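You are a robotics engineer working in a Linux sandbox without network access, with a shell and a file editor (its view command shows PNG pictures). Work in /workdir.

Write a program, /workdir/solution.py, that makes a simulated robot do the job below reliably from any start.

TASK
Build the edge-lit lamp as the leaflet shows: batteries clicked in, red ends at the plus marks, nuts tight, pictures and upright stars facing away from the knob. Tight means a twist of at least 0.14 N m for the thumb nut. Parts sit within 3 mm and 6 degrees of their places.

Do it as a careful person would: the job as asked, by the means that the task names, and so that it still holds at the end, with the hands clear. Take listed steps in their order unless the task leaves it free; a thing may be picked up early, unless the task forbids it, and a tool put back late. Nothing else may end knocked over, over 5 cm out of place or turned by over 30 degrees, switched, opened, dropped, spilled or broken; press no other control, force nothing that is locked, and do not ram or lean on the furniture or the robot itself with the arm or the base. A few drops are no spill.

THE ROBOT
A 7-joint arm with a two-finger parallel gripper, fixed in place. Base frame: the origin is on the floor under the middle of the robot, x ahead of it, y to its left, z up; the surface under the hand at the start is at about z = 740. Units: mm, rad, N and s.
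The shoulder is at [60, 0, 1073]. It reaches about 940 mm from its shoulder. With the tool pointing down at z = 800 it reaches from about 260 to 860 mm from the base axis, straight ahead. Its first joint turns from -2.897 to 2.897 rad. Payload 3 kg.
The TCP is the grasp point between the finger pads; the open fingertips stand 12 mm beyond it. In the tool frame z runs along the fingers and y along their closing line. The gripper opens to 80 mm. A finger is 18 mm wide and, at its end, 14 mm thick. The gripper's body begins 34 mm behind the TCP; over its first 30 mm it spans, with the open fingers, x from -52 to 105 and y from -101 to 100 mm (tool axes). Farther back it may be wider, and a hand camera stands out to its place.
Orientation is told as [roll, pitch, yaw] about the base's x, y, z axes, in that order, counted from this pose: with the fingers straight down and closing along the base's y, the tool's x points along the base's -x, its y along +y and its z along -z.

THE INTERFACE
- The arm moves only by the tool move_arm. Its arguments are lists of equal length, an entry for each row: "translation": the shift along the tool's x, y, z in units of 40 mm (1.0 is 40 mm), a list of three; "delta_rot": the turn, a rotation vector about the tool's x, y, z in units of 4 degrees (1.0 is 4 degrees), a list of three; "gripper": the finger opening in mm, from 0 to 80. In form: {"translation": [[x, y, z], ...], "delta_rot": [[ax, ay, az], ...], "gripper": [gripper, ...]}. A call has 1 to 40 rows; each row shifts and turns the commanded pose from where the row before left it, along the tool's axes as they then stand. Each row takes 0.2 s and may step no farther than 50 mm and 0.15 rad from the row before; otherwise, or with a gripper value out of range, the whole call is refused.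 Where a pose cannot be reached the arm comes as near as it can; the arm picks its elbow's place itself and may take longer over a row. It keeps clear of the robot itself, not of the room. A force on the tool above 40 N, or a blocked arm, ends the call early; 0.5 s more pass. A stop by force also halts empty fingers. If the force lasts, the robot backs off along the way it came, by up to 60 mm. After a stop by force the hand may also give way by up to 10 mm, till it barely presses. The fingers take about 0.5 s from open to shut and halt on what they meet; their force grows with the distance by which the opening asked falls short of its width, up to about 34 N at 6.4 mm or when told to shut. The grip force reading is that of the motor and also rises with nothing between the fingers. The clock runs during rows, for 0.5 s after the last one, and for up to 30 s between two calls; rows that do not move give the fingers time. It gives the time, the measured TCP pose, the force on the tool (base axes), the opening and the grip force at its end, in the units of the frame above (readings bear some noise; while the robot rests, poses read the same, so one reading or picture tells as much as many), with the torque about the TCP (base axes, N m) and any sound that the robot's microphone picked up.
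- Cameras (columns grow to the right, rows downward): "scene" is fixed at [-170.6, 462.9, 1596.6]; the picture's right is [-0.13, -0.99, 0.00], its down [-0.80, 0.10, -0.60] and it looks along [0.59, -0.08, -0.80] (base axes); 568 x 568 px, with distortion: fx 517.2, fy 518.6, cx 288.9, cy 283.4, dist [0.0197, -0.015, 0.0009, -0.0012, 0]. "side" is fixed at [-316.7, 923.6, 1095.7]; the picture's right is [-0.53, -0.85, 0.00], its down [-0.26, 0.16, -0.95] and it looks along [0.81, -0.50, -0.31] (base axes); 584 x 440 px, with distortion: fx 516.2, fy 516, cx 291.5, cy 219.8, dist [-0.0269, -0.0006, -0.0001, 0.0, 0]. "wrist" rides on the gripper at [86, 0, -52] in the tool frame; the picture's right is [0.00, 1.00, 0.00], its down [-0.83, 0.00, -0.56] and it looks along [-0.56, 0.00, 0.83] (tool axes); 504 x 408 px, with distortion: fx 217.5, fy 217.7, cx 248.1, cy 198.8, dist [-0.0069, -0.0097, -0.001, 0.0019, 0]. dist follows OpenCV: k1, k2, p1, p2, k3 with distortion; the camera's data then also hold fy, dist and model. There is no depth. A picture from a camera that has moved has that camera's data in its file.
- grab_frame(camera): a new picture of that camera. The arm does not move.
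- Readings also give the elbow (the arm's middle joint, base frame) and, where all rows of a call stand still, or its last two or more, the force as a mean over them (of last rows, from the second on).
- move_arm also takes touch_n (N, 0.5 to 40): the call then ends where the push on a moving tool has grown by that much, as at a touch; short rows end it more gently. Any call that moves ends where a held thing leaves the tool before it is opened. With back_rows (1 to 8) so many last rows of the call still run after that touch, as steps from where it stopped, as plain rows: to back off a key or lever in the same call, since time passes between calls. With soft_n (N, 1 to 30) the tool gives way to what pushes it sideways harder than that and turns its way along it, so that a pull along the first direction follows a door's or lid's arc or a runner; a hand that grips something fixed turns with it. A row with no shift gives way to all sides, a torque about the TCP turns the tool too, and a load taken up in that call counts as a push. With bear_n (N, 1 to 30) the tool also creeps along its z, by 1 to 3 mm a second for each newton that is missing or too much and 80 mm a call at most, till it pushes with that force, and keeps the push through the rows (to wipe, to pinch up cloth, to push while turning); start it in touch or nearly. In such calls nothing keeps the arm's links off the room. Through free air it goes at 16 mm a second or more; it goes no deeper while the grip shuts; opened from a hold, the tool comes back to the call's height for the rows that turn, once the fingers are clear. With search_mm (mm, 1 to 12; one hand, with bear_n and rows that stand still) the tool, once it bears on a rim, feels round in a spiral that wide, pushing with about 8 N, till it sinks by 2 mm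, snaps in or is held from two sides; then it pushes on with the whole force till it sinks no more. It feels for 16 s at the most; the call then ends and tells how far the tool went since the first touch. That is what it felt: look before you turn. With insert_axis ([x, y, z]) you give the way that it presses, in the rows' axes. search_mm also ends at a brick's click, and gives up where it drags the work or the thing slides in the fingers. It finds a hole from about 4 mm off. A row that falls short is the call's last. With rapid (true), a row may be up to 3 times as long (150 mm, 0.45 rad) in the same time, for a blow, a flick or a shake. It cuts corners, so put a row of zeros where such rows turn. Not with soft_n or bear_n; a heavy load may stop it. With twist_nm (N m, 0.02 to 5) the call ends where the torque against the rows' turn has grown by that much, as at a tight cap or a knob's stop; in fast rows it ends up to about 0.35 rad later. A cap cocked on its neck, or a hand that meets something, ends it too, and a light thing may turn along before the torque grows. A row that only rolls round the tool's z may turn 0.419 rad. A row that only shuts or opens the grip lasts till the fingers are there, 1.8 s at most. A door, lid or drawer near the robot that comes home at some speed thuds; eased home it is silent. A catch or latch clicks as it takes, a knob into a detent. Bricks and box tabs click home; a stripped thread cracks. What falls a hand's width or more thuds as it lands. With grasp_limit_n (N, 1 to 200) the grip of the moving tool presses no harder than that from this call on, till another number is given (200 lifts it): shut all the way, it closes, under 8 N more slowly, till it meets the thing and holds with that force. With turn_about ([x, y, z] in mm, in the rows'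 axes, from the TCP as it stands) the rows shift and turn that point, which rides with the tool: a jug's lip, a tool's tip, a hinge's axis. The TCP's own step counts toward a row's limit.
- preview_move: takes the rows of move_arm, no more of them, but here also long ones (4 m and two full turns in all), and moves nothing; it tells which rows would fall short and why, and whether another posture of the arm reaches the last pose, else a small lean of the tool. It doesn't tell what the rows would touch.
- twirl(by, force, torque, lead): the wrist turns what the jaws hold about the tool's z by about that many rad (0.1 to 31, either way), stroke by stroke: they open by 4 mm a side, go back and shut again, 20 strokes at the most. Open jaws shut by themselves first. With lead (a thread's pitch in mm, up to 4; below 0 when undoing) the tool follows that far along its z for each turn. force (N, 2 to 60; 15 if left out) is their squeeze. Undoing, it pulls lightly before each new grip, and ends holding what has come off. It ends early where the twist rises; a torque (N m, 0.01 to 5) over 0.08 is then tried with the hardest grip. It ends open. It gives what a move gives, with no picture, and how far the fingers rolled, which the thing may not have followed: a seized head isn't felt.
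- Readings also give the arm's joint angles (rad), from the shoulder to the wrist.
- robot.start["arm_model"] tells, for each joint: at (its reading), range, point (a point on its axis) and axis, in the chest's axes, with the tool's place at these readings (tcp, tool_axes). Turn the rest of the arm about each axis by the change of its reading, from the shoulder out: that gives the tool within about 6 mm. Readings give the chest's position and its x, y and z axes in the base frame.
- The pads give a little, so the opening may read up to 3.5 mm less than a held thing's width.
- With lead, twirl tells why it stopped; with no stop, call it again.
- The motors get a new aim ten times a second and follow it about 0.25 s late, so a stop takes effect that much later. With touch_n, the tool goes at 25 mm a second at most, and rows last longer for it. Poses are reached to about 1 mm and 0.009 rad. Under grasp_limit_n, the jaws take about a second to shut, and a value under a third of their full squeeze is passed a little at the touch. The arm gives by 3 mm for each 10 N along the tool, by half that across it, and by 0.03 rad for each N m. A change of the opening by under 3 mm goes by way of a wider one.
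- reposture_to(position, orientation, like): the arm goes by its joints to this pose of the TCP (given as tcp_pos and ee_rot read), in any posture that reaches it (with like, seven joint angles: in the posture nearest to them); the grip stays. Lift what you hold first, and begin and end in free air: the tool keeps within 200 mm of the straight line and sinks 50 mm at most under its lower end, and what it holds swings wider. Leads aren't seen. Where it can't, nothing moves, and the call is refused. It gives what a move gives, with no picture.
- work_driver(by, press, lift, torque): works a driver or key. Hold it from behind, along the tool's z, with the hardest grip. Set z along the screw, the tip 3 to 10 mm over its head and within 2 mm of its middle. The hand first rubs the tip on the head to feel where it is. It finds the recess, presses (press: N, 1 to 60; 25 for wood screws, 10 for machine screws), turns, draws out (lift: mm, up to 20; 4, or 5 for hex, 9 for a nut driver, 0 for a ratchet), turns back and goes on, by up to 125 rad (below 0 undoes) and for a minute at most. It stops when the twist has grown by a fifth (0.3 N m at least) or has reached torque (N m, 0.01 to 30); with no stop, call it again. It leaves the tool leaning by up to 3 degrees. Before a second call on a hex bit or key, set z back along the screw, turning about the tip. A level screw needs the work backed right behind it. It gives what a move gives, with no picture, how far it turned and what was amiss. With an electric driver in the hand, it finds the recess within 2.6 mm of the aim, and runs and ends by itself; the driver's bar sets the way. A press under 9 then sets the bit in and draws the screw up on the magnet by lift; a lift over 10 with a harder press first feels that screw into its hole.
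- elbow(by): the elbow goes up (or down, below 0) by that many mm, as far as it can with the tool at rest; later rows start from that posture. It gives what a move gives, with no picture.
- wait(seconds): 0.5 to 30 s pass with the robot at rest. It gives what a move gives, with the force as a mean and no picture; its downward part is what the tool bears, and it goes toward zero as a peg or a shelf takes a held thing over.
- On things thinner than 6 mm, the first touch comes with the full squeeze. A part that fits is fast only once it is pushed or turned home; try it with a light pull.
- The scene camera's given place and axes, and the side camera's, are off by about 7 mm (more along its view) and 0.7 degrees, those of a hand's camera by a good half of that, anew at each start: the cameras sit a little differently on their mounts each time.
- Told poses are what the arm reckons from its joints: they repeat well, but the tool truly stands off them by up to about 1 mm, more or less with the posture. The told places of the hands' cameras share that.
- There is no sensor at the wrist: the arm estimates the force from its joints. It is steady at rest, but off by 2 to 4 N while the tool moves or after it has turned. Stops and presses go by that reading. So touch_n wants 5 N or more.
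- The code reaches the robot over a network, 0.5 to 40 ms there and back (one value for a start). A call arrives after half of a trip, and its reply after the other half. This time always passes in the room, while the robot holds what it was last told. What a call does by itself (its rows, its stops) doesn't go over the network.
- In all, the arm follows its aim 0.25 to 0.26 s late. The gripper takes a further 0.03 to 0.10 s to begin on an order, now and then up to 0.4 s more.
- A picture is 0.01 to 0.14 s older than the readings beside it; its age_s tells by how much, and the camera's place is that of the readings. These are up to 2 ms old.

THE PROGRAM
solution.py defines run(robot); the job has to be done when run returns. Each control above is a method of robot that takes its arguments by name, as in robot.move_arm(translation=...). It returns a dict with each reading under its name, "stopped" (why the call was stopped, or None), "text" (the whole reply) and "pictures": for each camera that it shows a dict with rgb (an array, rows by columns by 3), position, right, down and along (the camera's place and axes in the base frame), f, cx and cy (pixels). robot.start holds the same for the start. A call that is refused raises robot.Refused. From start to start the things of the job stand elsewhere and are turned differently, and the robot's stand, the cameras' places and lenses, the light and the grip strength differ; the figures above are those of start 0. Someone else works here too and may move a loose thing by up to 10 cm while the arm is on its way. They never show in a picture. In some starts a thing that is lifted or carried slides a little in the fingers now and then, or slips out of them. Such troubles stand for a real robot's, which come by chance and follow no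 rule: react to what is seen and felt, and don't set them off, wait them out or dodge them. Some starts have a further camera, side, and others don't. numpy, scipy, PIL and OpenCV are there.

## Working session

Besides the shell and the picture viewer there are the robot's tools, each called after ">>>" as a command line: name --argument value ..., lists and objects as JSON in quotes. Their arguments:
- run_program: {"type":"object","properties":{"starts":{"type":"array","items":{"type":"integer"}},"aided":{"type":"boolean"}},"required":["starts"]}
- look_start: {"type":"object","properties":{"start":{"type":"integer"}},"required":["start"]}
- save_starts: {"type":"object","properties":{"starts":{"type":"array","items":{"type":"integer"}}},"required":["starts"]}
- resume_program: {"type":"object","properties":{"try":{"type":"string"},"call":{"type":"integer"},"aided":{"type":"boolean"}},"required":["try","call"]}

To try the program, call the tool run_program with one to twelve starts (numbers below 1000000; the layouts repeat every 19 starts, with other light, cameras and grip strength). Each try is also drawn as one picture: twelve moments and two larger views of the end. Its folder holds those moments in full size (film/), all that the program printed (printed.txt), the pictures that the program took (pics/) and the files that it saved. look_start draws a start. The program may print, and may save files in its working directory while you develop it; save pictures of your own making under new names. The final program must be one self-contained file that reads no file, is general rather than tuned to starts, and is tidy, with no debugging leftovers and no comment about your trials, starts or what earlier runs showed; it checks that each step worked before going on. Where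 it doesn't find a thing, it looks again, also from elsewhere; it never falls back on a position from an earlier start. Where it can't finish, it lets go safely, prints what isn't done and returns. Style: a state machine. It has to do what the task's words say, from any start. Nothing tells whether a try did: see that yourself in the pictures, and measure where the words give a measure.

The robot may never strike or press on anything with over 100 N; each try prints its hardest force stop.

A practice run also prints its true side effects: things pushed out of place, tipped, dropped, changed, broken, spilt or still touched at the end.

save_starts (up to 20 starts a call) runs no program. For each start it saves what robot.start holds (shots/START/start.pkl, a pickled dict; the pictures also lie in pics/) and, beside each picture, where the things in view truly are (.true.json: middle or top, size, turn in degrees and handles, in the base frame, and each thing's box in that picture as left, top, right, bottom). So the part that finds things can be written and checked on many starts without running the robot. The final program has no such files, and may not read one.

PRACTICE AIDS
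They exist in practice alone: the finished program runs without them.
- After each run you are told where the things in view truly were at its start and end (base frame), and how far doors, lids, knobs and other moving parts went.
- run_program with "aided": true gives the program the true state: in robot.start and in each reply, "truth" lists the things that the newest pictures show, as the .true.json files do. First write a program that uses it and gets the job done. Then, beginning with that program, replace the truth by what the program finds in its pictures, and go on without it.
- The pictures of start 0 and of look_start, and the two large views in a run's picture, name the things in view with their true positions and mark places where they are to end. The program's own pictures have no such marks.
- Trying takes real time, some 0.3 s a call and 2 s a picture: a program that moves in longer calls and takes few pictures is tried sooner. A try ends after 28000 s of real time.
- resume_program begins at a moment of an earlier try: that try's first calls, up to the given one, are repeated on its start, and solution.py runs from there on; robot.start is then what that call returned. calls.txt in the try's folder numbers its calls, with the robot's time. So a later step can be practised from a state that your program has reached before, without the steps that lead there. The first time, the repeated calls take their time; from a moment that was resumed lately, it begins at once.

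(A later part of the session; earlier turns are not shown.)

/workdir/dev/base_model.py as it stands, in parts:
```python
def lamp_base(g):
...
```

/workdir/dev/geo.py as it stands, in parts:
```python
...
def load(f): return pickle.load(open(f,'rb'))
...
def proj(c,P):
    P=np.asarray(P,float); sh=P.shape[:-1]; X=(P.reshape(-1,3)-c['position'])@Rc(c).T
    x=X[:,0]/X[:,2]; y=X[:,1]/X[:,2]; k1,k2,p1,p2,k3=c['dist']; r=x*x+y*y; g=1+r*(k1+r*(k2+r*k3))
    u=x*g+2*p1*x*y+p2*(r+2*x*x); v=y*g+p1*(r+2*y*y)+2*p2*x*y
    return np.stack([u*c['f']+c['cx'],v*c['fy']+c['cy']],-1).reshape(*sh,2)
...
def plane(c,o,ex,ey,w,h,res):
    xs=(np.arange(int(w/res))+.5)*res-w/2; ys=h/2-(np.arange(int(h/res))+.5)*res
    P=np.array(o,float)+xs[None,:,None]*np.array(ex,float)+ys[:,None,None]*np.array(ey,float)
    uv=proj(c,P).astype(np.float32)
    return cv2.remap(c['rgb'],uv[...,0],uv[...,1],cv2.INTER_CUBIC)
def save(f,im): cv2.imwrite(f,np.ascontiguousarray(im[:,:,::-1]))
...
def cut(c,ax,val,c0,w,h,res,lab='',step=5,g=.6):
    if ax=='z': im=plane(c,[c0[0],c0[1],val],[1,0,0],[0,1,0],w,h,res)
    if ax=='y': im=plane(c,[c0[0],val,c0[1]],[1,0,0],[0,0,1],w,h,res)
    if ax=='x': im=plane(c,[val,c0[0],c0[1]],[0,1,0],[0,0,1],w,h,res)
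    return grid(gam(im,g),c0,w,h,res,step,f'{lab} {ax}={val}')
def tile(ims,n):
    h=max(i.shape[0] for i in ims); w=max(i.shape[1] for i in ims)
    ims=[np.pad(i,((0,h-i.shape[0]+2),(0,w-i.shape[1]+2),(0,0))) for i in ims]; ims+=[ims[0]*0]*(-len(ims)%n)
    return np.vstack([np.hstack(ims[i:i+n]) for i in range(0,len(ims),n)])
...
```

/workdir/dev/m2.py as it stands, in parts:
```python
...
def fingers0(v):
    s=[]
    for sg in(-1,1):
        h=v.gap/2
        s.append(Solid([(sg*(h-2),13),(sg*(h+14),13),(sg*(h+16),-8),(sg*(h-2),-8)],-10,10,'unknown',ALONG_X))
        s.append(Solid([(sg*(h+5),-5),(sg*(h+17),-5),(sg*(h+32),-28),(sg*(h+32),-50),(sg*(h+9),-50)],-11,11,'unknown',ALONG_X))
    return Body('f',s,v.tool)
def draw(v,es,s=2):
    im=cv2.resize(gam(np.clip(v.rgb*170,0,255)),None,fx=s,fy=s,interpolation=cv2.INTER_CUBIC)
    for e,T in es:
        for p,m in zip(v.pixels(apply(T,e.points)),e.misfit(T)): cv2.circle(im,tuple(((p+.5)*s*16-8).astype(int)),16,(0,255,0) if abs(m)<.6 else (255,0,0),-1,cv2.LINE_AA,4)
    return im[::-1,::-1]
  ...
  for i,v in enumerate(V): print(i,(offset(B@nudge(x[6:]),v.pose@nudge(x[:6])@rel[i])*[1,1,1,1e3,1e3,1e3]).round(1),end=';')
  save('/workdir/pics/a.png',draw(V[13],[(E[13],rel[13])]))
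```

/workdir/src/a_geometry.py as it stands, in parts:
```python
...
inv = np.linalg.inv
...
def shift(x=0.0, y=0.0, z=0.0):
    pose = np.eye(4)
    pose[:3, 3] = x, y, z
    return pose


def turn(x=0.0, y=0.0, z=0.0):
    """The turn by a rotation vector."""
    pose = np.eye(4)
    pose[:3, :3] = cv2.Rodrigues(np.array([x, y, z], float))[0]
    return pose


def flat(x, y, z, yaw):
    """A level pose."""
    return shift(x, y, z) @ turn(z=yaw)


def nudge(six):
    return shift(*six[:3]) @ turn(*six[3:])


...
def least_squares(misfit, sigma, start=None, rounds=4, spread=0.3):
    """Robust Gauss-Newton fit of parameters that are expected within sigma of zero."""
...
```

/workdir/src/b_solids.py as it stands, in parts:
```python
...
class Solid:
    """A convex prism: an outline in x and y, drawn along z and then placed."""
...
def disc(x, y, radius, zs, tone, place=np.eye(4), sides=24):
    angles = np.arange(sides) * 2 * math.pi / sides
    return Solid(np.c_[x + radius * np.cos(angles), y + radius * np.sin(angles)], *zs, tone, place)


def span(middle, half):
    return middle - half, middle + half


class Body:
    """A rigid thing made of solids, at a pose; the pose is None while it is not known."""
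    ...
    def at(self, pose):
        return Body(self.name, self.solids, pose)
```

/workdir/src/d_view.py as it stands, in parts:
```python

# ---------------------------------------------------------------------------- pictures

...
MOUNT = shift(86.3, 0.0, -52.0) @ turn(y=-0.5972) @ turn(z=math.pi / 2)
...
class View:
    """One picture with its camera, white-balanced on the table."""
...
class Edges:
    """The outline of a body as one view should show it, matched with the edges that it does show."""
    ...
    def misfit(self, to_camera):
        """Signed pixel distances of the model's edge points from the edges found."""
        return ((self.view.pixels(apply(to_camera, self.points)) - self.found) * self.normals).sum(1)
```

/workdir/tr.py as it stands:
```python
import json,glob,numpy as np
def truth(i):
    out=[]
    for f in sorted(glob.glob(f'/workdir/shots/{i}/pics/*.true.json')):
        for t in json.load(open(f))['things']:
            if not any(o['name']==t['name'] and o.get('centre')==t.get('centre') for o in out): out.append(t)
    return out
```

```bash
cd /workdir; sed -i 's/^G = .*/G = dict(post=33.8, sx=95.9, sy=70.9, y0=74.5, y1=79.5, x0=99.5, x1=104.5, r0=-40, r1=-12, r2=16, dx=74, dr=6.1, e0=60.6, e1=63.6, e2=42, w0=7.6, w1=10.6, ch=5.8, bx=57, cx=18, cw=3, by=48, j0=7.4, j1=10.4, jh=11.2)/' dev/base_model.py
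cat > dev/m3.py <<'E'
exec(open('/workdir/dev/m2.py').read().split("if __name__")[0])
import pickle,glob,os
from geo import *
d='/workdir/runs/005_start11/'
C=[load(d+f'b{k}.pkl') for k in range(4)]
B=flat(503,480,750,np.radians(-48)); body=Body('b',lamp_base(G)); x=np.zeros(12)
for reach in (12,8,5,3,2,2):
    V=[View(c,c['tcp'],c['gap'],MOUNT@nudge(x[:6])) for c in C]
    E=[Edges(v,body.at(B@nudge(x[6:])),[fingers0(v)],reach) for v in V]
    res=lambda x: np.concatenate([e.misfit(inv(v.tool@MOUNT@nudge(x[:6]))@B@nudge(x[6:])) for e,v in zip(E,V)])
    x,sd=least_squares(res,np.array([3,3,3,.01,.01,.01,2,2,.1,.002,.002,.02]),x,rounds=6); print(x.round(4),np.median(np.abs(res(x))))
def local(name,T):
    c=dict(load(d+name+'.pkl')); v=View(c,c['tcp'],c['gap'],MOUNT@nudge(x[:6])); P=inv(v.tool if T is None else T)@v.pose
    c['right'],c['down'],c['along'],c['position']=P[:3].T; return c
pickle.dump(x,open('/workdir/dev/x11.pkl','wb'))
E
cat > dev/m4.py <<'E'
import io,contextlib
exec(open('/workdir/dev/m3.py').read())
D=flat(307,716,760,np.radians(-42)); S=flat(641,271,746,np.radians(-51))
ims=[cut(local('d0',D),'z',5,(0,0),250,200,.33,'d0',10,.8),cut(local('d1',D),'z',5,(0,0),250,200,.33,'d1',10,.8),cut(local('d4',D),'y',-70,(0,0),250,70,.33,'d4',10,.5),cut(local('d5',D),'x',-75,(0,0),250,70,.33,'d5',10,.5)]
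A=np.vstack([tile(ims[:2],2),tile(ims[2:],2)])
ims=[cut(local(n,S),'y',y,(0,85),130,160,.345,n,10,.8) for n,y in (('r1',42),('r1',86),('r1',130),('r4',130))]
Bm=tile(ims,4); w=min(A.shape[1],Bm.shape[1])
save('/workdir/pics/a.png',np.vstack([A[:,:w],Bm[:,:w]]))
E
python3 dev/m4.py
```

```text
[-2.7343e+00  7.7480e-01 -2.7240e+00 -2.5000e-03  1.6000e-03  2.8000e-03
  6.0630e-01  1.4680e-01  3.3000e-03  1.0000e-03 -2.1000e-03  4.6000e-03] 0.21533323719007108
[-2.3928e+00  7.6300e-01 -2.7962e+00 -2.2000e-03 -6.0000e-04  5.9000e-03
  6.8390e-01  1.1520e-01  5.3000e-03  4.0000e-04 -9.0000e-04  1.0000e-03] 0.14681146181484178
[-2.3729e+00  7.5880e-01 -2.8005e+00 -2.3000e-03 -7.0000e-04  6.0000e-03
  6.9250e-01  1.1160e-01  5.0000e-03  3.0000e-04 -8.0000e-04  8.0000e-04] 0.1415219269592388
[-2.3668e+00  7.5880e-01 -2.8022e+00 -2.3000e-03 -7.0000e-04  6.0000e-03
  6.9390e-01  1.1170e-01  5.0000e-03  3.0000e-04 -8.0000e-04  8.0000e-04] 0.14203527413761924
[-2.3669e+00  7.5990e-01 -2.8025e+00 -2.2000e-03 -7.0000e-04  6.0000e-03
  6.9420e-01  1.1160e-01  5.0000e-03  3.0000e-04 -8.0000e-04  8.0000e-04] 0.14183385357815426
[-2.3665e+00  7.5920e-01 -2.8026e+00 -2.2000e-03 -7.0000e-04  6.0000e-03
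  6.9410e-01  1.1170e-01  5.0000e-03  3.0000e-04 -8.0000e-04  8.0000e-04] 0.14174150016759668
```

View /workdir/pics/a.png

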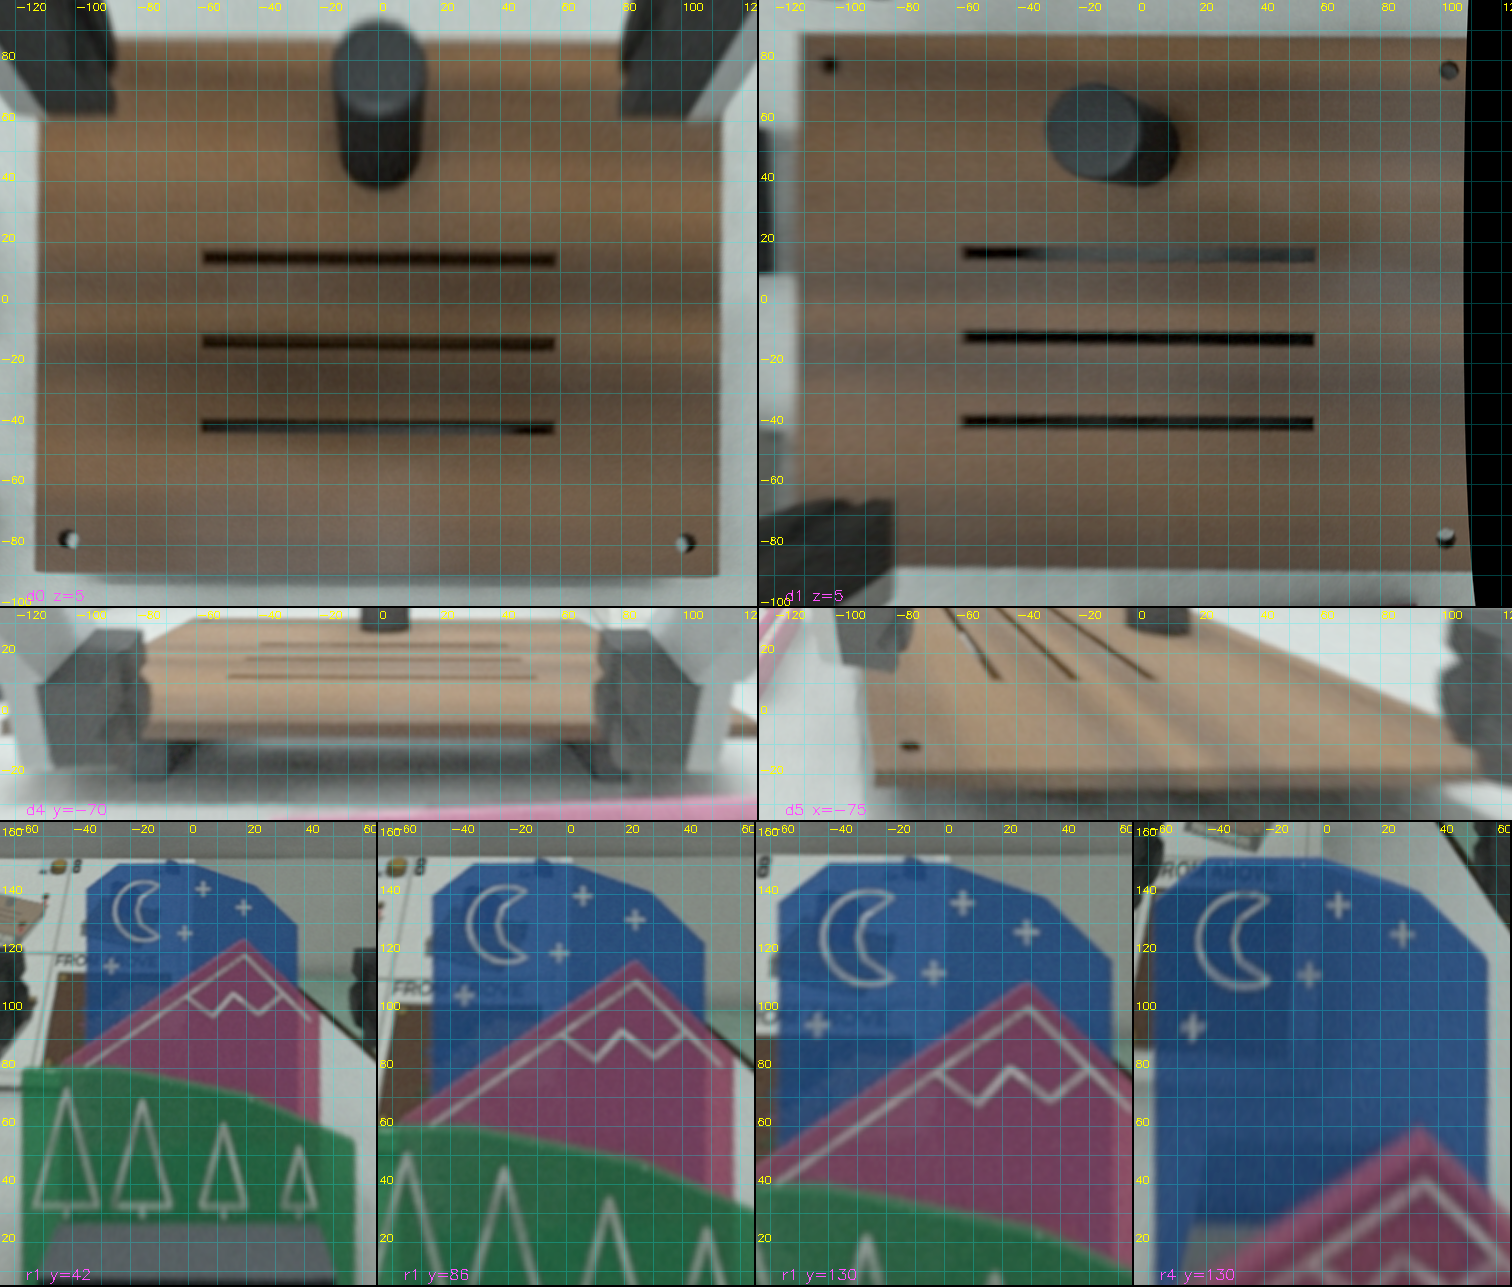

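```bash
cd /workdir; cat > dev/m4.py <<'E'
import io,contextlib
with contextlib.redirect_stdout(io.StringIO()): exec(open('/workdir/dev/m3.py').read())
S=flat(641,271,740,np.radians(-51)); Lb=flat(138,552,740,np.radians(-58)); Lg=flat(190,586,740,np.radians(-49))
ims=[cut(local('l2',Lb),'x',-60,(0,10),38,30,.1,'l2',2),cut(local('l2',Lb),'z',18,(-50,0),38,30,.1,'l2',2),cut(local('l0',Lg),'z',18,(-50,0),38,30,.1,'l0',2),cut(local('l1',Lg),'z',18,(-50,0),38,30,.1,'l1',2)]
A=tile(ims,4)
F=shift()@turn(x=np.pi)
def lf(n):
    c=local(n,None)
    for k in('right','down','along','position'): c[k]=F[:3,:3]@c[k]
    return c
ims=[cut(lf('f0'),'x',9,(0,12),76,60,.15,'f0'),cut(lf('f25'),'x',9,(0,12),76,60,.15,'f25'),cut(lf('f80'),'y',40,(0,12),76,60,.15,'f80')]
Bm=tile(ims,3)
ims=[cut(local('r2',S),'x',-38,(-10,40),330,100,.43,'r2',10),cut(local('r0',S),'y',-148,(0,40),160,100,.43,'r0',10),cut(local('r5',S),'z',32,(0,100),160,100,.43,'r5',10)]
Cm=np.hstack(ims)
w=1510
save('/workdir/pics/a.png',np.vstack([A[:,:w],Bm[:,:w],Cm[:,:w]]))
E
python3 dev/m4.py
```

```text
(no output)
```

View /workdir/pics/a.png

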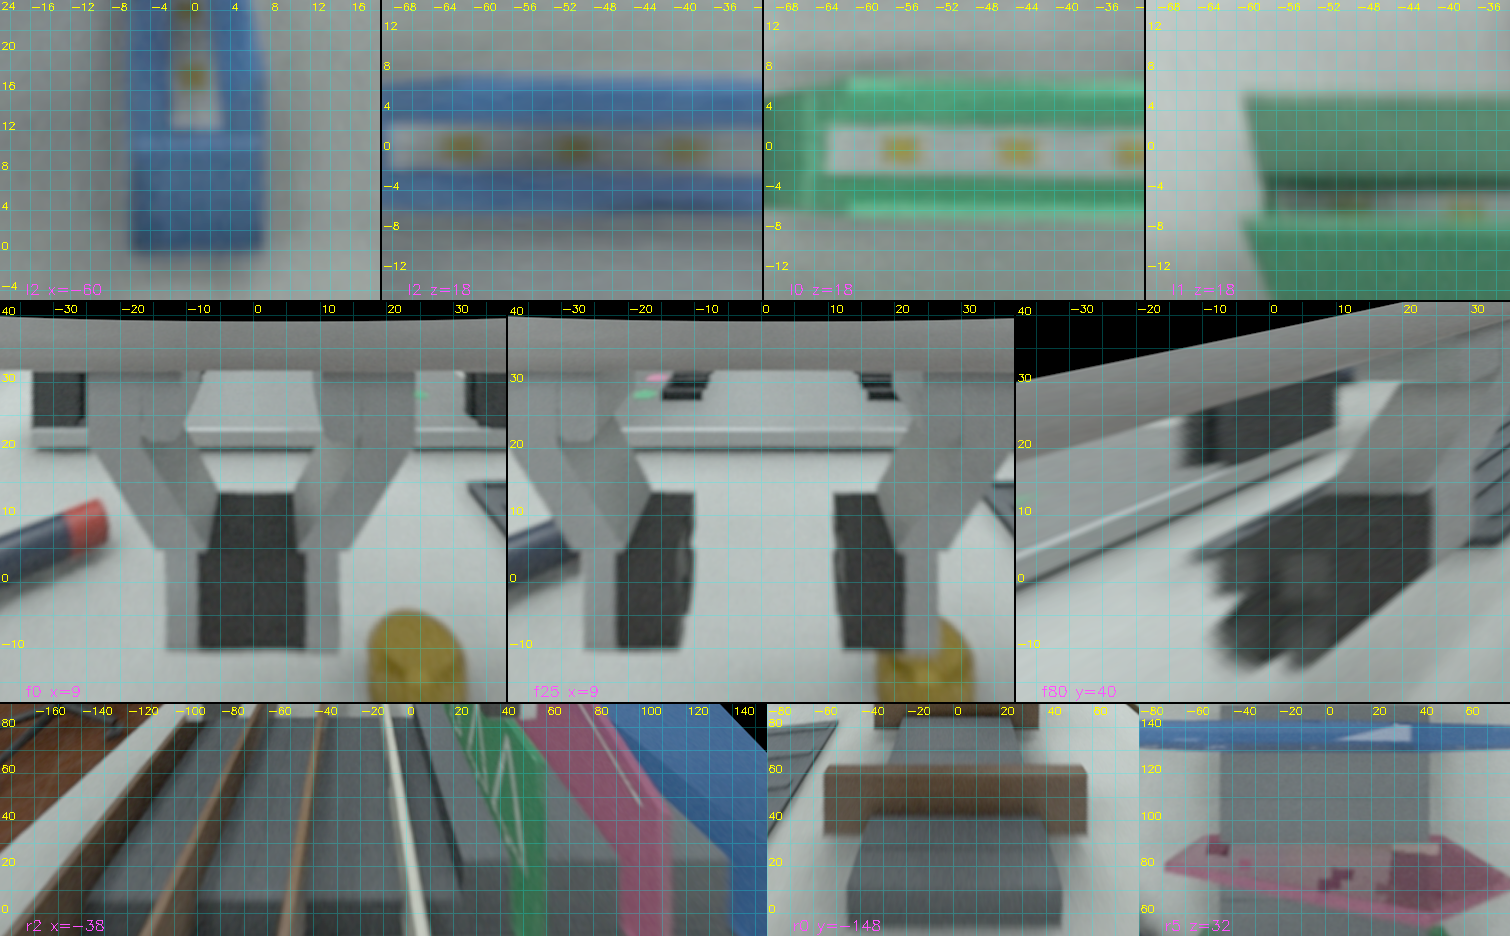

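```bash
cd /workdir; cat > dev/pfit.py <<'E'
from scipy.spatial import cKDTree
def pfit(make,g,T,views,others=lambda v:[],sig=(2,2,2,.003,.003,.02),reaches=(6,4,3,2,2,2),gs=1.,vs=.3,name=''):
    g=dict(g); keys=list(g); n=len(keys); nv=len(views); x=np.zeros(6+6*nv)
    place=T if callable(T) else (lambda v:T)
    for it,reach in enumerate(reaches):
        E=[]
        for i,v in enumerate(views):
            b=Body('b',make(g,v),place(v)@nudge(x[:6])@nudge(x[6+6*i:12+6*i])); e=Edges(v,b,others(v),reach); E.append(e)
            P0=np.vstack([s.points for s in b.solids]); idx=cKDTree(P0).query(e.points)[1]; D=[]
            for k in keys:
                for h in(1e-2,-1e-2):
                    P1=np.vstack([s.points for s in make({**g,k:g[k]+h},v)])
                    if P1.shape==P0.shape and np.abs(P1-P0).max()<.06: D.append((P1-P0)[idx]/h); break
                else: D.append(P0[idx]*0)
            e.P0=P0[idx]; e.D=np.array(D).reshape(n,len(idx),3)
        def res(y):
            out=[]
            for i,(e,v) in enumerate(zip(E,views)):
                e.points=e.P0+np.tensordot(y[:n],e.D,1); out.append(e.misfit(inv(v.pose)@place(v)@nudge(y[n:n+6])@nudge(y[n+6+6*i:n+12+6*i])))
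            return np.concatenate(out)
        y,sd=least_squares(res,np.r_[np.ones(n)*(gs if it else .01),sig,[vs,vs,vs,vs/200,vs/200,vs/200]*nv],np.r_[np.zeros(n),x],rounds=3)
        r=res(y); x=y[n:]
        for k,dd in zip(keys,y): g[k]+=dd
    print(name,len(r),'/',sum(e.expected for e in E),'med %.2f'%np.median(np.abs(r)),'pose',x[:6].round(3),' '.join('%s=%.2f(%.2f)'%(k,g[k],s) for k,s in zip(keys,sd)))
    return g,[draw(v,[(e,inv(v.pose)@place(v)@nudge(x[:6])@nudge(x[6+6*i:12+6*i]))],1) for i,(e,v) in enumerate(zip(E,views))]
E
cat > dev/m5.py <<'E'
import io,contextlib
with contextlib.redirect_stdout(io.StringIO()): exec(open('/workdir/dev/m3.py').read())
exec(open('/workdir/dev/pfit.py').read())
def vw(*ns): return [View(c,c['tcp'],c['gap'],MOUNT@nudge(x[:6])) for c in [load(d+n+'.pkl') for n in ns]]
fi=lambda v:[fingers0(v)]
rad=np.radians; pics=[]
def deck(g,v):
    s=[box((-114,114),(-89,89),(5-g['t'],5),'wood'),disc(0,g['ky'],g['kr'],(5,g['kh']),'black')]
    s+=[box((-g['sl'],g['sl']),span(g[y],g['sw']),(5,5.05),'slot') for y in('y0','y1','y2')]
    s+=[disc(a*103,b*78,3.2,(5,5.05),'unknown') for a in(-1,1) for b in(-1,1)]
    return s
g,p=pfit(deck,dict(t=5,ky=52,kr=14,kh=27,sl=59,sw=2.5,y0=-40,y1=-12,y2=16),flat(307,716,760,rad(-42)),vw('d0','d1','d2','d3','d4'),fi,name='deck'); pics+=p[1:2]
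def bar(tone):
    def f(g,v):
        L=g['L']; s=[box((-L,L),(-g['w'],g['w']),(0,g['f']),tone),box((-g['sl'],g['sl']),(-g['sw'],g['sw']),(g['f'],g['f']+.3),'pale')]
        s+=[Solid([(a*2.5,g['f']),(a*g['w'],g['f']),(a*g['w'],g['h']),(a*g['ti'],g['h'])],-L,L,tone,ALONG_X) for a in(-1,1)]
        return s
    return f
gb=dict(L=60,w=7,f=10.5,sl=58,sw=2.4,h=18,ti=6)
bars={t:Body(t,bar(t)(gb,0),flat(*c,740,rad(a))) for t,c,a in(('green',(190,586),-49),('pink',(244,593),-36),('blue',(138,552),-58))}
for t in bars:
    g,p=pfit(bar(t),gb,bars[t].pose,vw('l0','l1','l2','d4'),lambda v:fi(v)+[b for k,b in bars.items() if k!=t],name=t)
pics+=p[2:3]
def bat(g,v): return [disc(0,0,g['r'],(-g['L'],g['m']),'navy',ALONG_X),disc(0,0,g['r'],(g['m'],g['L']),'red',ALONG_X)]
g,p=pfit(bat,dict(r=7,L=24,m=12),flat(331,425,747,rad(-5)),vw('n0','f0','f10','b0','b2'),fi,name='bat'); pics+=p[:1]
def nut(g,v): return [disc(0,0,g['r'],(0,g['h']),'brass'),disc(0,0,g['r2'],(g['h'],g['h2']),'brass')]
g,p=pfit(nut,dict(r=10.5,h=12,r2=9,h2=14),flat(311,525,740,0),vw('n0','l0','l1','b0','b2','d4'),fi,name='nut')
S=flat(641,271,746,rad(-51))
def pane(tone,n):
    return lambda g,v:[Solid([(-58,0),(58,0),(58,g['zr']),(-58,g['zl'])]+[(g[f'x{i}'],g[f'z{i}']) for i in range(n)],-2,2,tone,ALONG_Y)]
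PG={'green':dict(zr=54,zl=78,x0=20,z0=70,x1=-25,z1=79.5),'pink':dict(zr=86,zl=58,x0=24,z0=118),'blue':dict(zr=118,zl=138,x0=-38,z0=152,x1=2,z1=151.9,x2=35,z2=140)}
def rack(g,v): return [box((-g['w'],g['w']),(g['y0'],g['y1']),(-6,g['h0']),'grey'),box((-g['w'],g['w']),(g['y1'],g['y2']),(-6,g['h1']),'grey')]
gr=dict(w=45,y0=-150,y1=26,y2=150,h0=10,h1=30)
O={t:Body(t,pane(t,len(PG[t])//2-1)(PG[t],0),S@shift(y=y)) for t,y in(('green',44),('pink',88),('blue',132))}
pl=lambda t:(lambda g,v:[box((-g['L'],g['L']),(-g['t'],g['t']),(0,g['h']),t)])
for k,y,L,t in(('s1',-132,70.5,'wood'),('s2',-88,70.5,'wood'),('long',-44,95.5,'wood'),('star',0,95.5,'birch')): O[k]=Body(k,pl(t)(dict(L=L,t=2,h=33),0),S@shift(y=y))
O['rack']=Body('rack',rack(gr,0),S)
RV=vw('r0','r1','r2','r3','r4','r5','b0'); ot=lambda t:(lambda v:fi(v)+[b for k,b in O.items() if k!=t])
gr,p=pfit(rack,gr,S,RV,ot('rack'),name='rack',reaches=(10,8,6,4,3,2),gs=3); O['rack']=Body('rack',rack(gr,0),S); pics+=p[2:3]
for t in PG: g,p=pfit(pane(t,len(PG[t])//2-1),PG[t],O[t].pose,RV,ot(t),name=t,sig=(2,2,.3,.03,.003,.02),gs=2); pics+=[p[1]] if t=='green' else [p[3]] if t=='blue' else []
for k,L,t in(('s1',70.5,'wood'),('s2',70.5,'wood'),('long',95.5,'wood'),('star',95.5,'birch')): g,p=pfit(pl(t),dict(L=L,t=2,h=33),O[k].pose,RV,ot(k),name=k,sig=(2,2,2,.05,.003,.02))
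save('/workdir/pics/a.png',tile(pics,3))
E
python3 dev/m5.py
```

```text
deck 2359 / 2473 med 0.09 pose [ 0.073 -0.347 -0.718  0.    -0.    -0.008] t=5.20(0.13) ky=51.61(0.09) kr=14.04(0.05) kh=26.01(0.15) sl=58.86(0.08) sw=2.64(0.02) y0=-40.05(0.05) y1=-12.09(0.06) y2=15.88(0.06)
green 620 / 646 med 0.11 pose [-0.643 -0.688 -0.568 -0.    -0.001 -0.013] L=59.62(0.17) w=7.08(0.04) f=11.49(0.13) sl=57.31(0.31) sw=2.30(0.04) h=17.61(0.12) ti=4.96(0.13)
pink 464 / 465 med 0.16 pose [ 8.150e-01 -2.000e-01 -1.497e+00  1.000e-03  2.000e-03 -1.400e-02] L=60.11(0.20) w=6.45(0.08) f=9.79(0.40) sl=57.58(0.99) sw=2.30(0.05) h=18.91(0.18) ti=5.51(0.32)
blue 831 / 844 med 0.20 pose [-0.819  0.138 -0.412  0.002  0.001 -0.014] L=59.80(0.16) w=6.97(0.04) f=11.07(0.18) sl=57.95(0.17) sw=2.30(0.03) h=17.47(0.23) ti=5.25(0.14)
bat 245 / 295 med 0.14 pose [ 0.381  0.899 -1.377 -0.    -0.    -0.   ] r=6.92(0.04) L=24.38(0.11) m=12.43(0.14)
nut 95 / 95 med 0.12 pose [-1.603e+00 -1.382e+00 -5.330e-01  0.000e+00 -0.000e+00  1.000e-03] r=10.68(0.09) h=11.30(0.31) r2=8.60(0.26) h2=13.93(0.25)
rack 713 / 843 med 0.09 pose [-1.900e-02 -1.370e-01 -1.179e+00  0.000e+00  0.000e+00 -1.000e-03] w=45.06(0.09) y0=-150.08(1.34) y1=21.50(1.33) y2=149.79(1.33) h0=11.85(0.28) h1=27.62(0.32)
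green 548 / 551 med 0.13 pose [ 0.103 -0.736 -0.143 -0.     0.    -0.002] zr=53.96(0.34) zl=78.91(0.35) x0=19.97(1.10) z0=69.60(0.45) x1=-25.89(1.29) z1=78.86(0.35)
pink 513 / 516 med 0.15 pose [ 0.091 -0.983 -0.129 -0.    -0.001 -0.001] zr=84.26(0.37) zl=60.97(0.31) x0=24.04(0.23) z0=116.63(0.30)
blue 488 / 489 med 0.10 pose [ 0.143 -0.957 -0.119 -0.002 -0.001 -0.001] zr=117.14(0.38) zl=137.46(0.48) x0=-39.68(0.59) z0=151.24(0.40) x1=-0.06(0.91) z1=151.07(0.39) x2=34.76(0.60) z2=139.30(0.52)
s1 332 / 341 med 0.11 pose [-0.228 -0.939 -0.93  -0.     0.    -0.001] L=70.49(0.17) t=1.84(0.15) h=33.24(0.49)
s2 463 / 471 med 0.14 pose [-0.272 -0.998 -0.432 -0.005 -0.001 -0.006] L=70.52(0.13) t=2.05(0.09) h=32.47(0.31)
long 674 / 727 med 0.15 pose [-0.487 -0.908 -0.736  0.003  0.    -0.002] L=95.14(0.15) t=1.88(0.05) h=33.11(0.19)
star 704 / 817 med 0.27 pose [-0.23  -0.882 -0.784  0.002  0.001  0.   ] L=95.15(0.20) t=1.81(0.06) h=32.99(0.32)
```

View /workdir/pics/a.png

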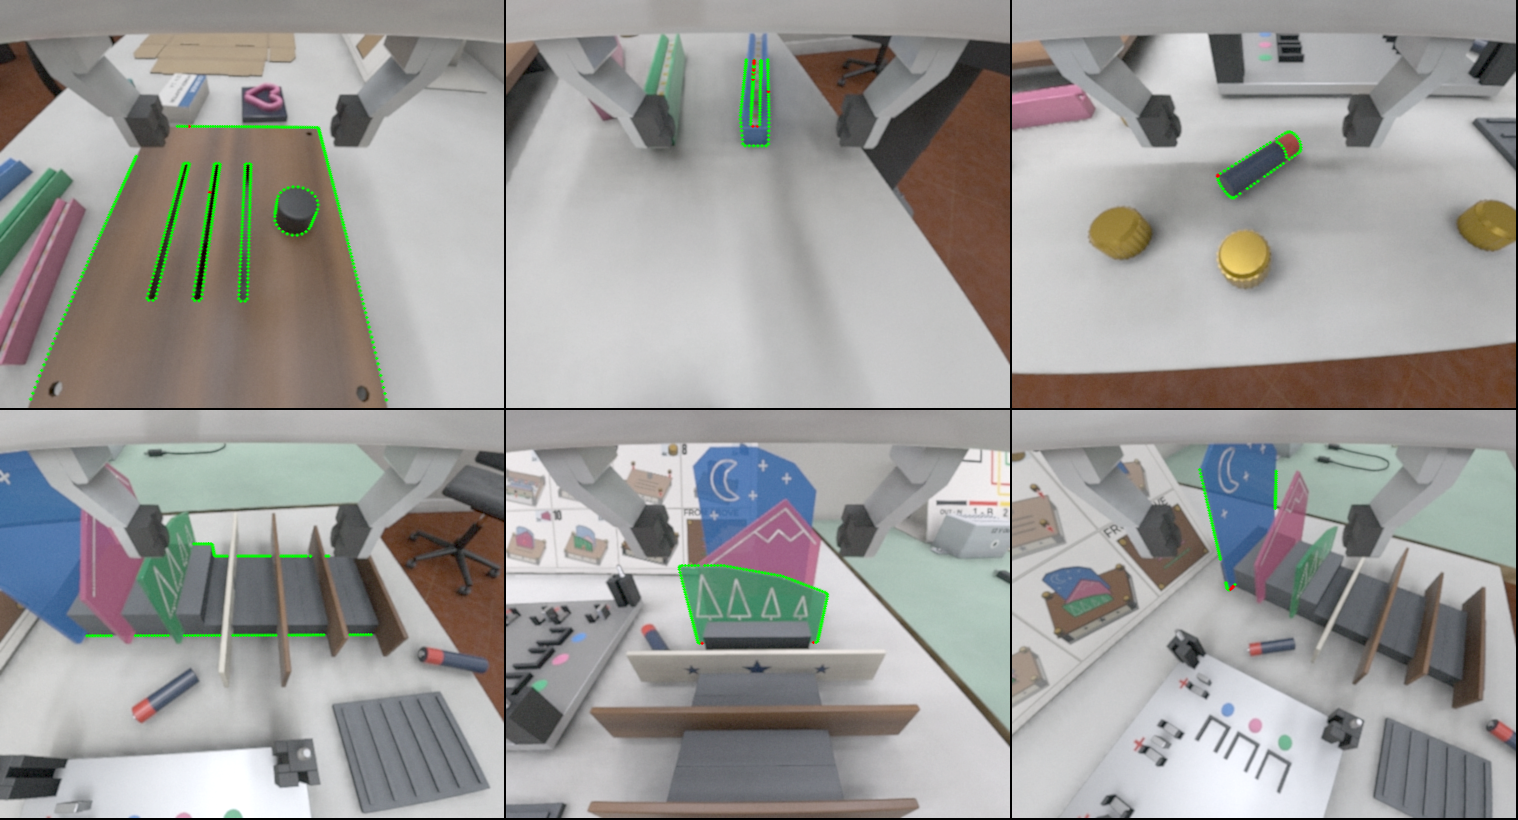

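```bash
cd /workdir; cat > dev/m6.py <<'E'
import sys; sys.path.insert(0,'/workdir/dev')
from geo import *
out=[]
for i in range(19):
    s=load(f'/workdir/shots/{i}/start.pkl')
    for n in('scene','side'):
        c=dict(s['pictures'][n]); c['position']=c['position']-s['tcp_pos']; d=c['position']+[0,0,-50]; r=np.linalg.norm(d); uv=proj(c,[[0,0,0],[0,0,130]])
        h,w=c['rgb'].shape[:2]
        if (uv>15).all() and (uv<[w-15,h-15]).all(): out.append((i,n,d/r,r/c['f'],c))
ims=[]
for ax,k in(('y',1),('x',0)):
    for i,n,d,res,c in sorted(out,key=lambda o:-abs(o[2][k])+.05*o[3])[:2]:
        print(i,n,d.round(2),res); ims.append(cut(c,ax,0,(0,70),260,190,.34,f'{i}{n}',10,.7))
save('/workdir/pics/a.png',tile(ims,2))
E
python3 dev/m6.py
cat > dev/m5b.py <<'E'
import io,contextlib
with contextlib.redirect_stdout(io.StringIO()): exec(open('/workdir/dev/m3.py').read().replace('480,750','480,751'))
exec(open('/workdir/dev/pfit.py').read())
def vw(*ns): return [View(c,c['tcp'],c['gap'],MOUNT@nudge(x[:6])) for c in [load(d+n+'.pkl') for n in ns]]
def fing(g,v):
    s=[]; h=v.gap/2
    for a in(-1,1):
        s.append(box((-g['x0'],g['x1']),(a*(h+g['i']),a*(h+g['o'])),(g['z0'],g['z1']),'black',1.))
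    return s
def bumps(v): return [Body('u',[box((-9,8),(a*(v.gap/2-2),a*(v.gap/2+2)),(-2,g),'unknown') for a in(-1,1) for g in(9,)],v.tool)]
g,p=pfit(fing,dict(x0=9,x1=9,i=0,o=8.3,z0=-5.5,z1=9.3),lambda v:v.tool,vw('f80','f50','f25','f10','f0','b0','l0'),lambda v:[],sig=(.01,1,.01,.001,.001,.001),name='fing',vs=.01)
print(x[:6])
E
python3 dev/m5b.py
```

```text
5 scene [ 0.26 -0.89  0.38] 1.4852667492089684
3 side [ 0.44 -0.89  0.08] 2.031752563452544
10 side [-0.99  0.07  0.11] 1.5675230285216455
5 side [-0.99 -0.05  0.14] 1.6151999739753369
fing 893 / 1082 med 0.23 pose [ 0.     0.046 -0.    -0.002  0.     0.002] x0=8.04(0.12) x1=11.08(0.10) i=-0.18(0.04) o=8.16(0.04) z0=-5.70(0.06) z1=7.99(0.09)
[-2.36707047e+00  1.31737335e+00 -3.62729494e+00 -2.26385106e-03
 -7.07226879e-04  5.92547021e-03]
```

View /workdir/pics/a.png

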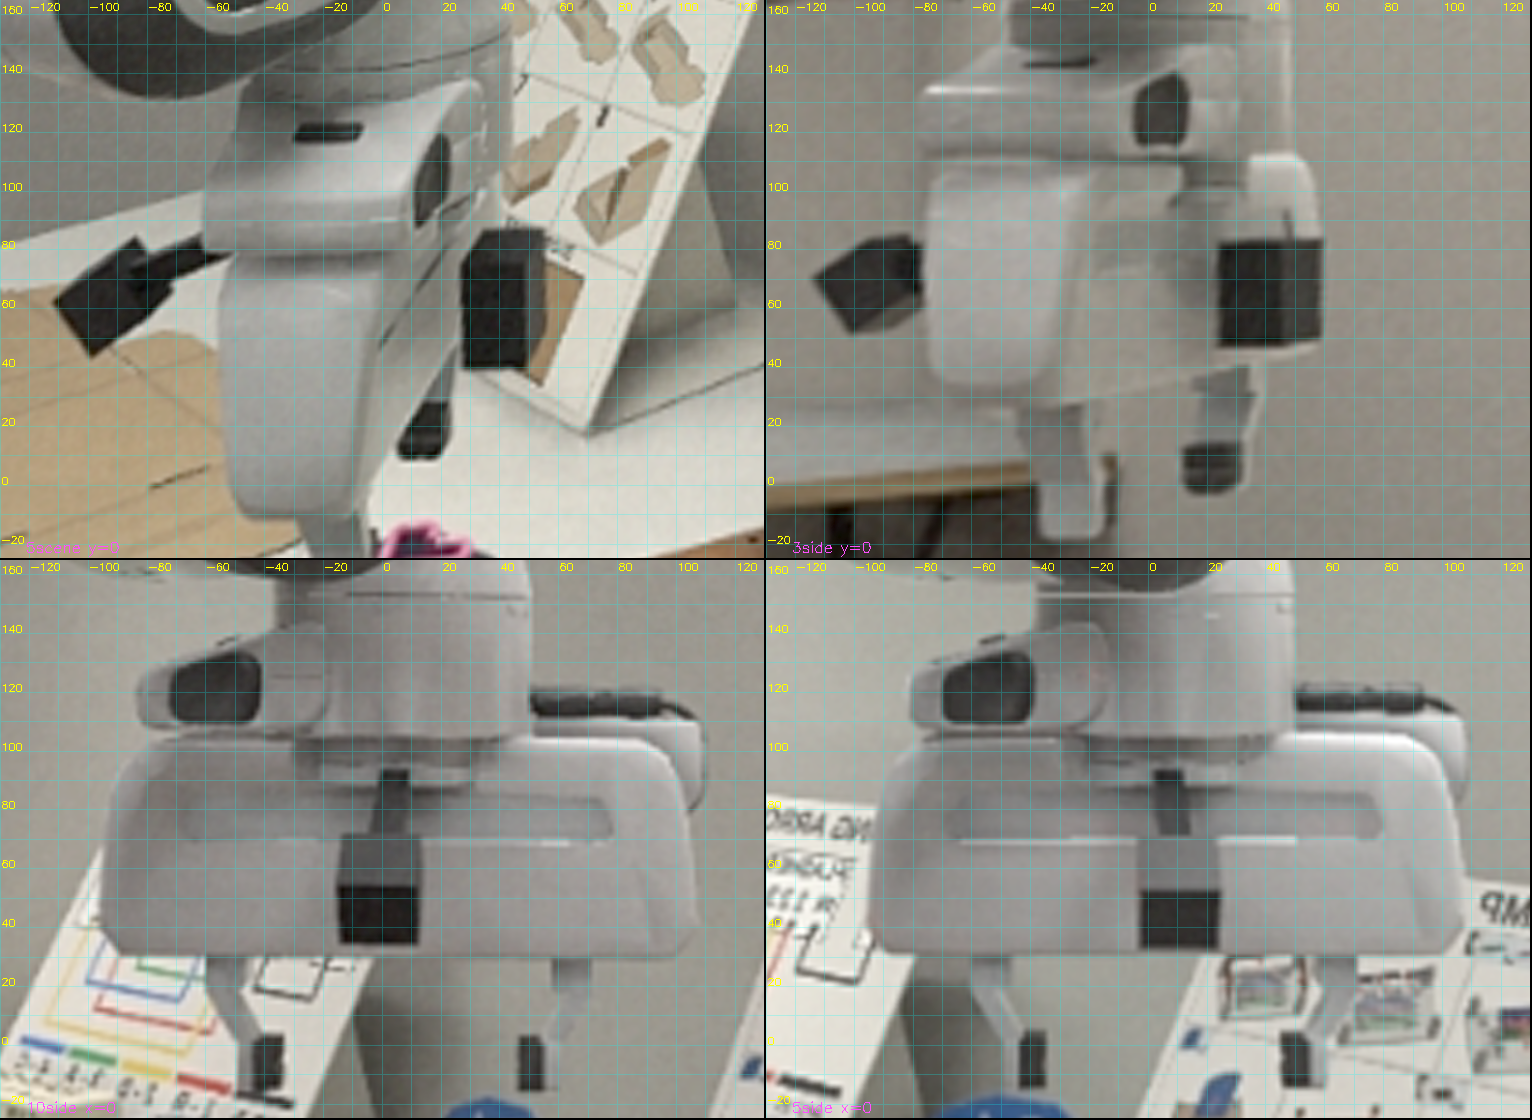

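```bash
cd /workdir
cat > dev/m7.py <<'E'
import sys; sys.path.insert(0,'/workdir/dev'); sys.path.insert(0,'/workdir')
from geo import *
from tr import truth
ims=[]
for i in range(19):
    s=load(f'/workdir/shots/{i}/start.pkl'); c=s['pictures']['scene']
    b=[t for t in truth(i) if t['name']=='lamp base'][0]['centre']; az=np.arctan2(b[1],b[0]-60); v=np.array([np.cos(az),np.sin(az),0]); u=np.array([v[1],-v[0],0])
    im=plane(c,np.array([60,0,740])+v*680,u,v,1000,640,2.6).copy()
    for r in(500,650,800): cv2.circle(im,(int(500/2.6),int(1000/2.6)),int(r/2.6),(0,200,255),1)
    cv2.putText(im,str(i),(5,20),0,.7,(255,255,0),2); ims.append(im)
save('/workdir/pics/a.png',tile(ims,5))
E
python3 dev/m7.py
```

```text
(no output)
```

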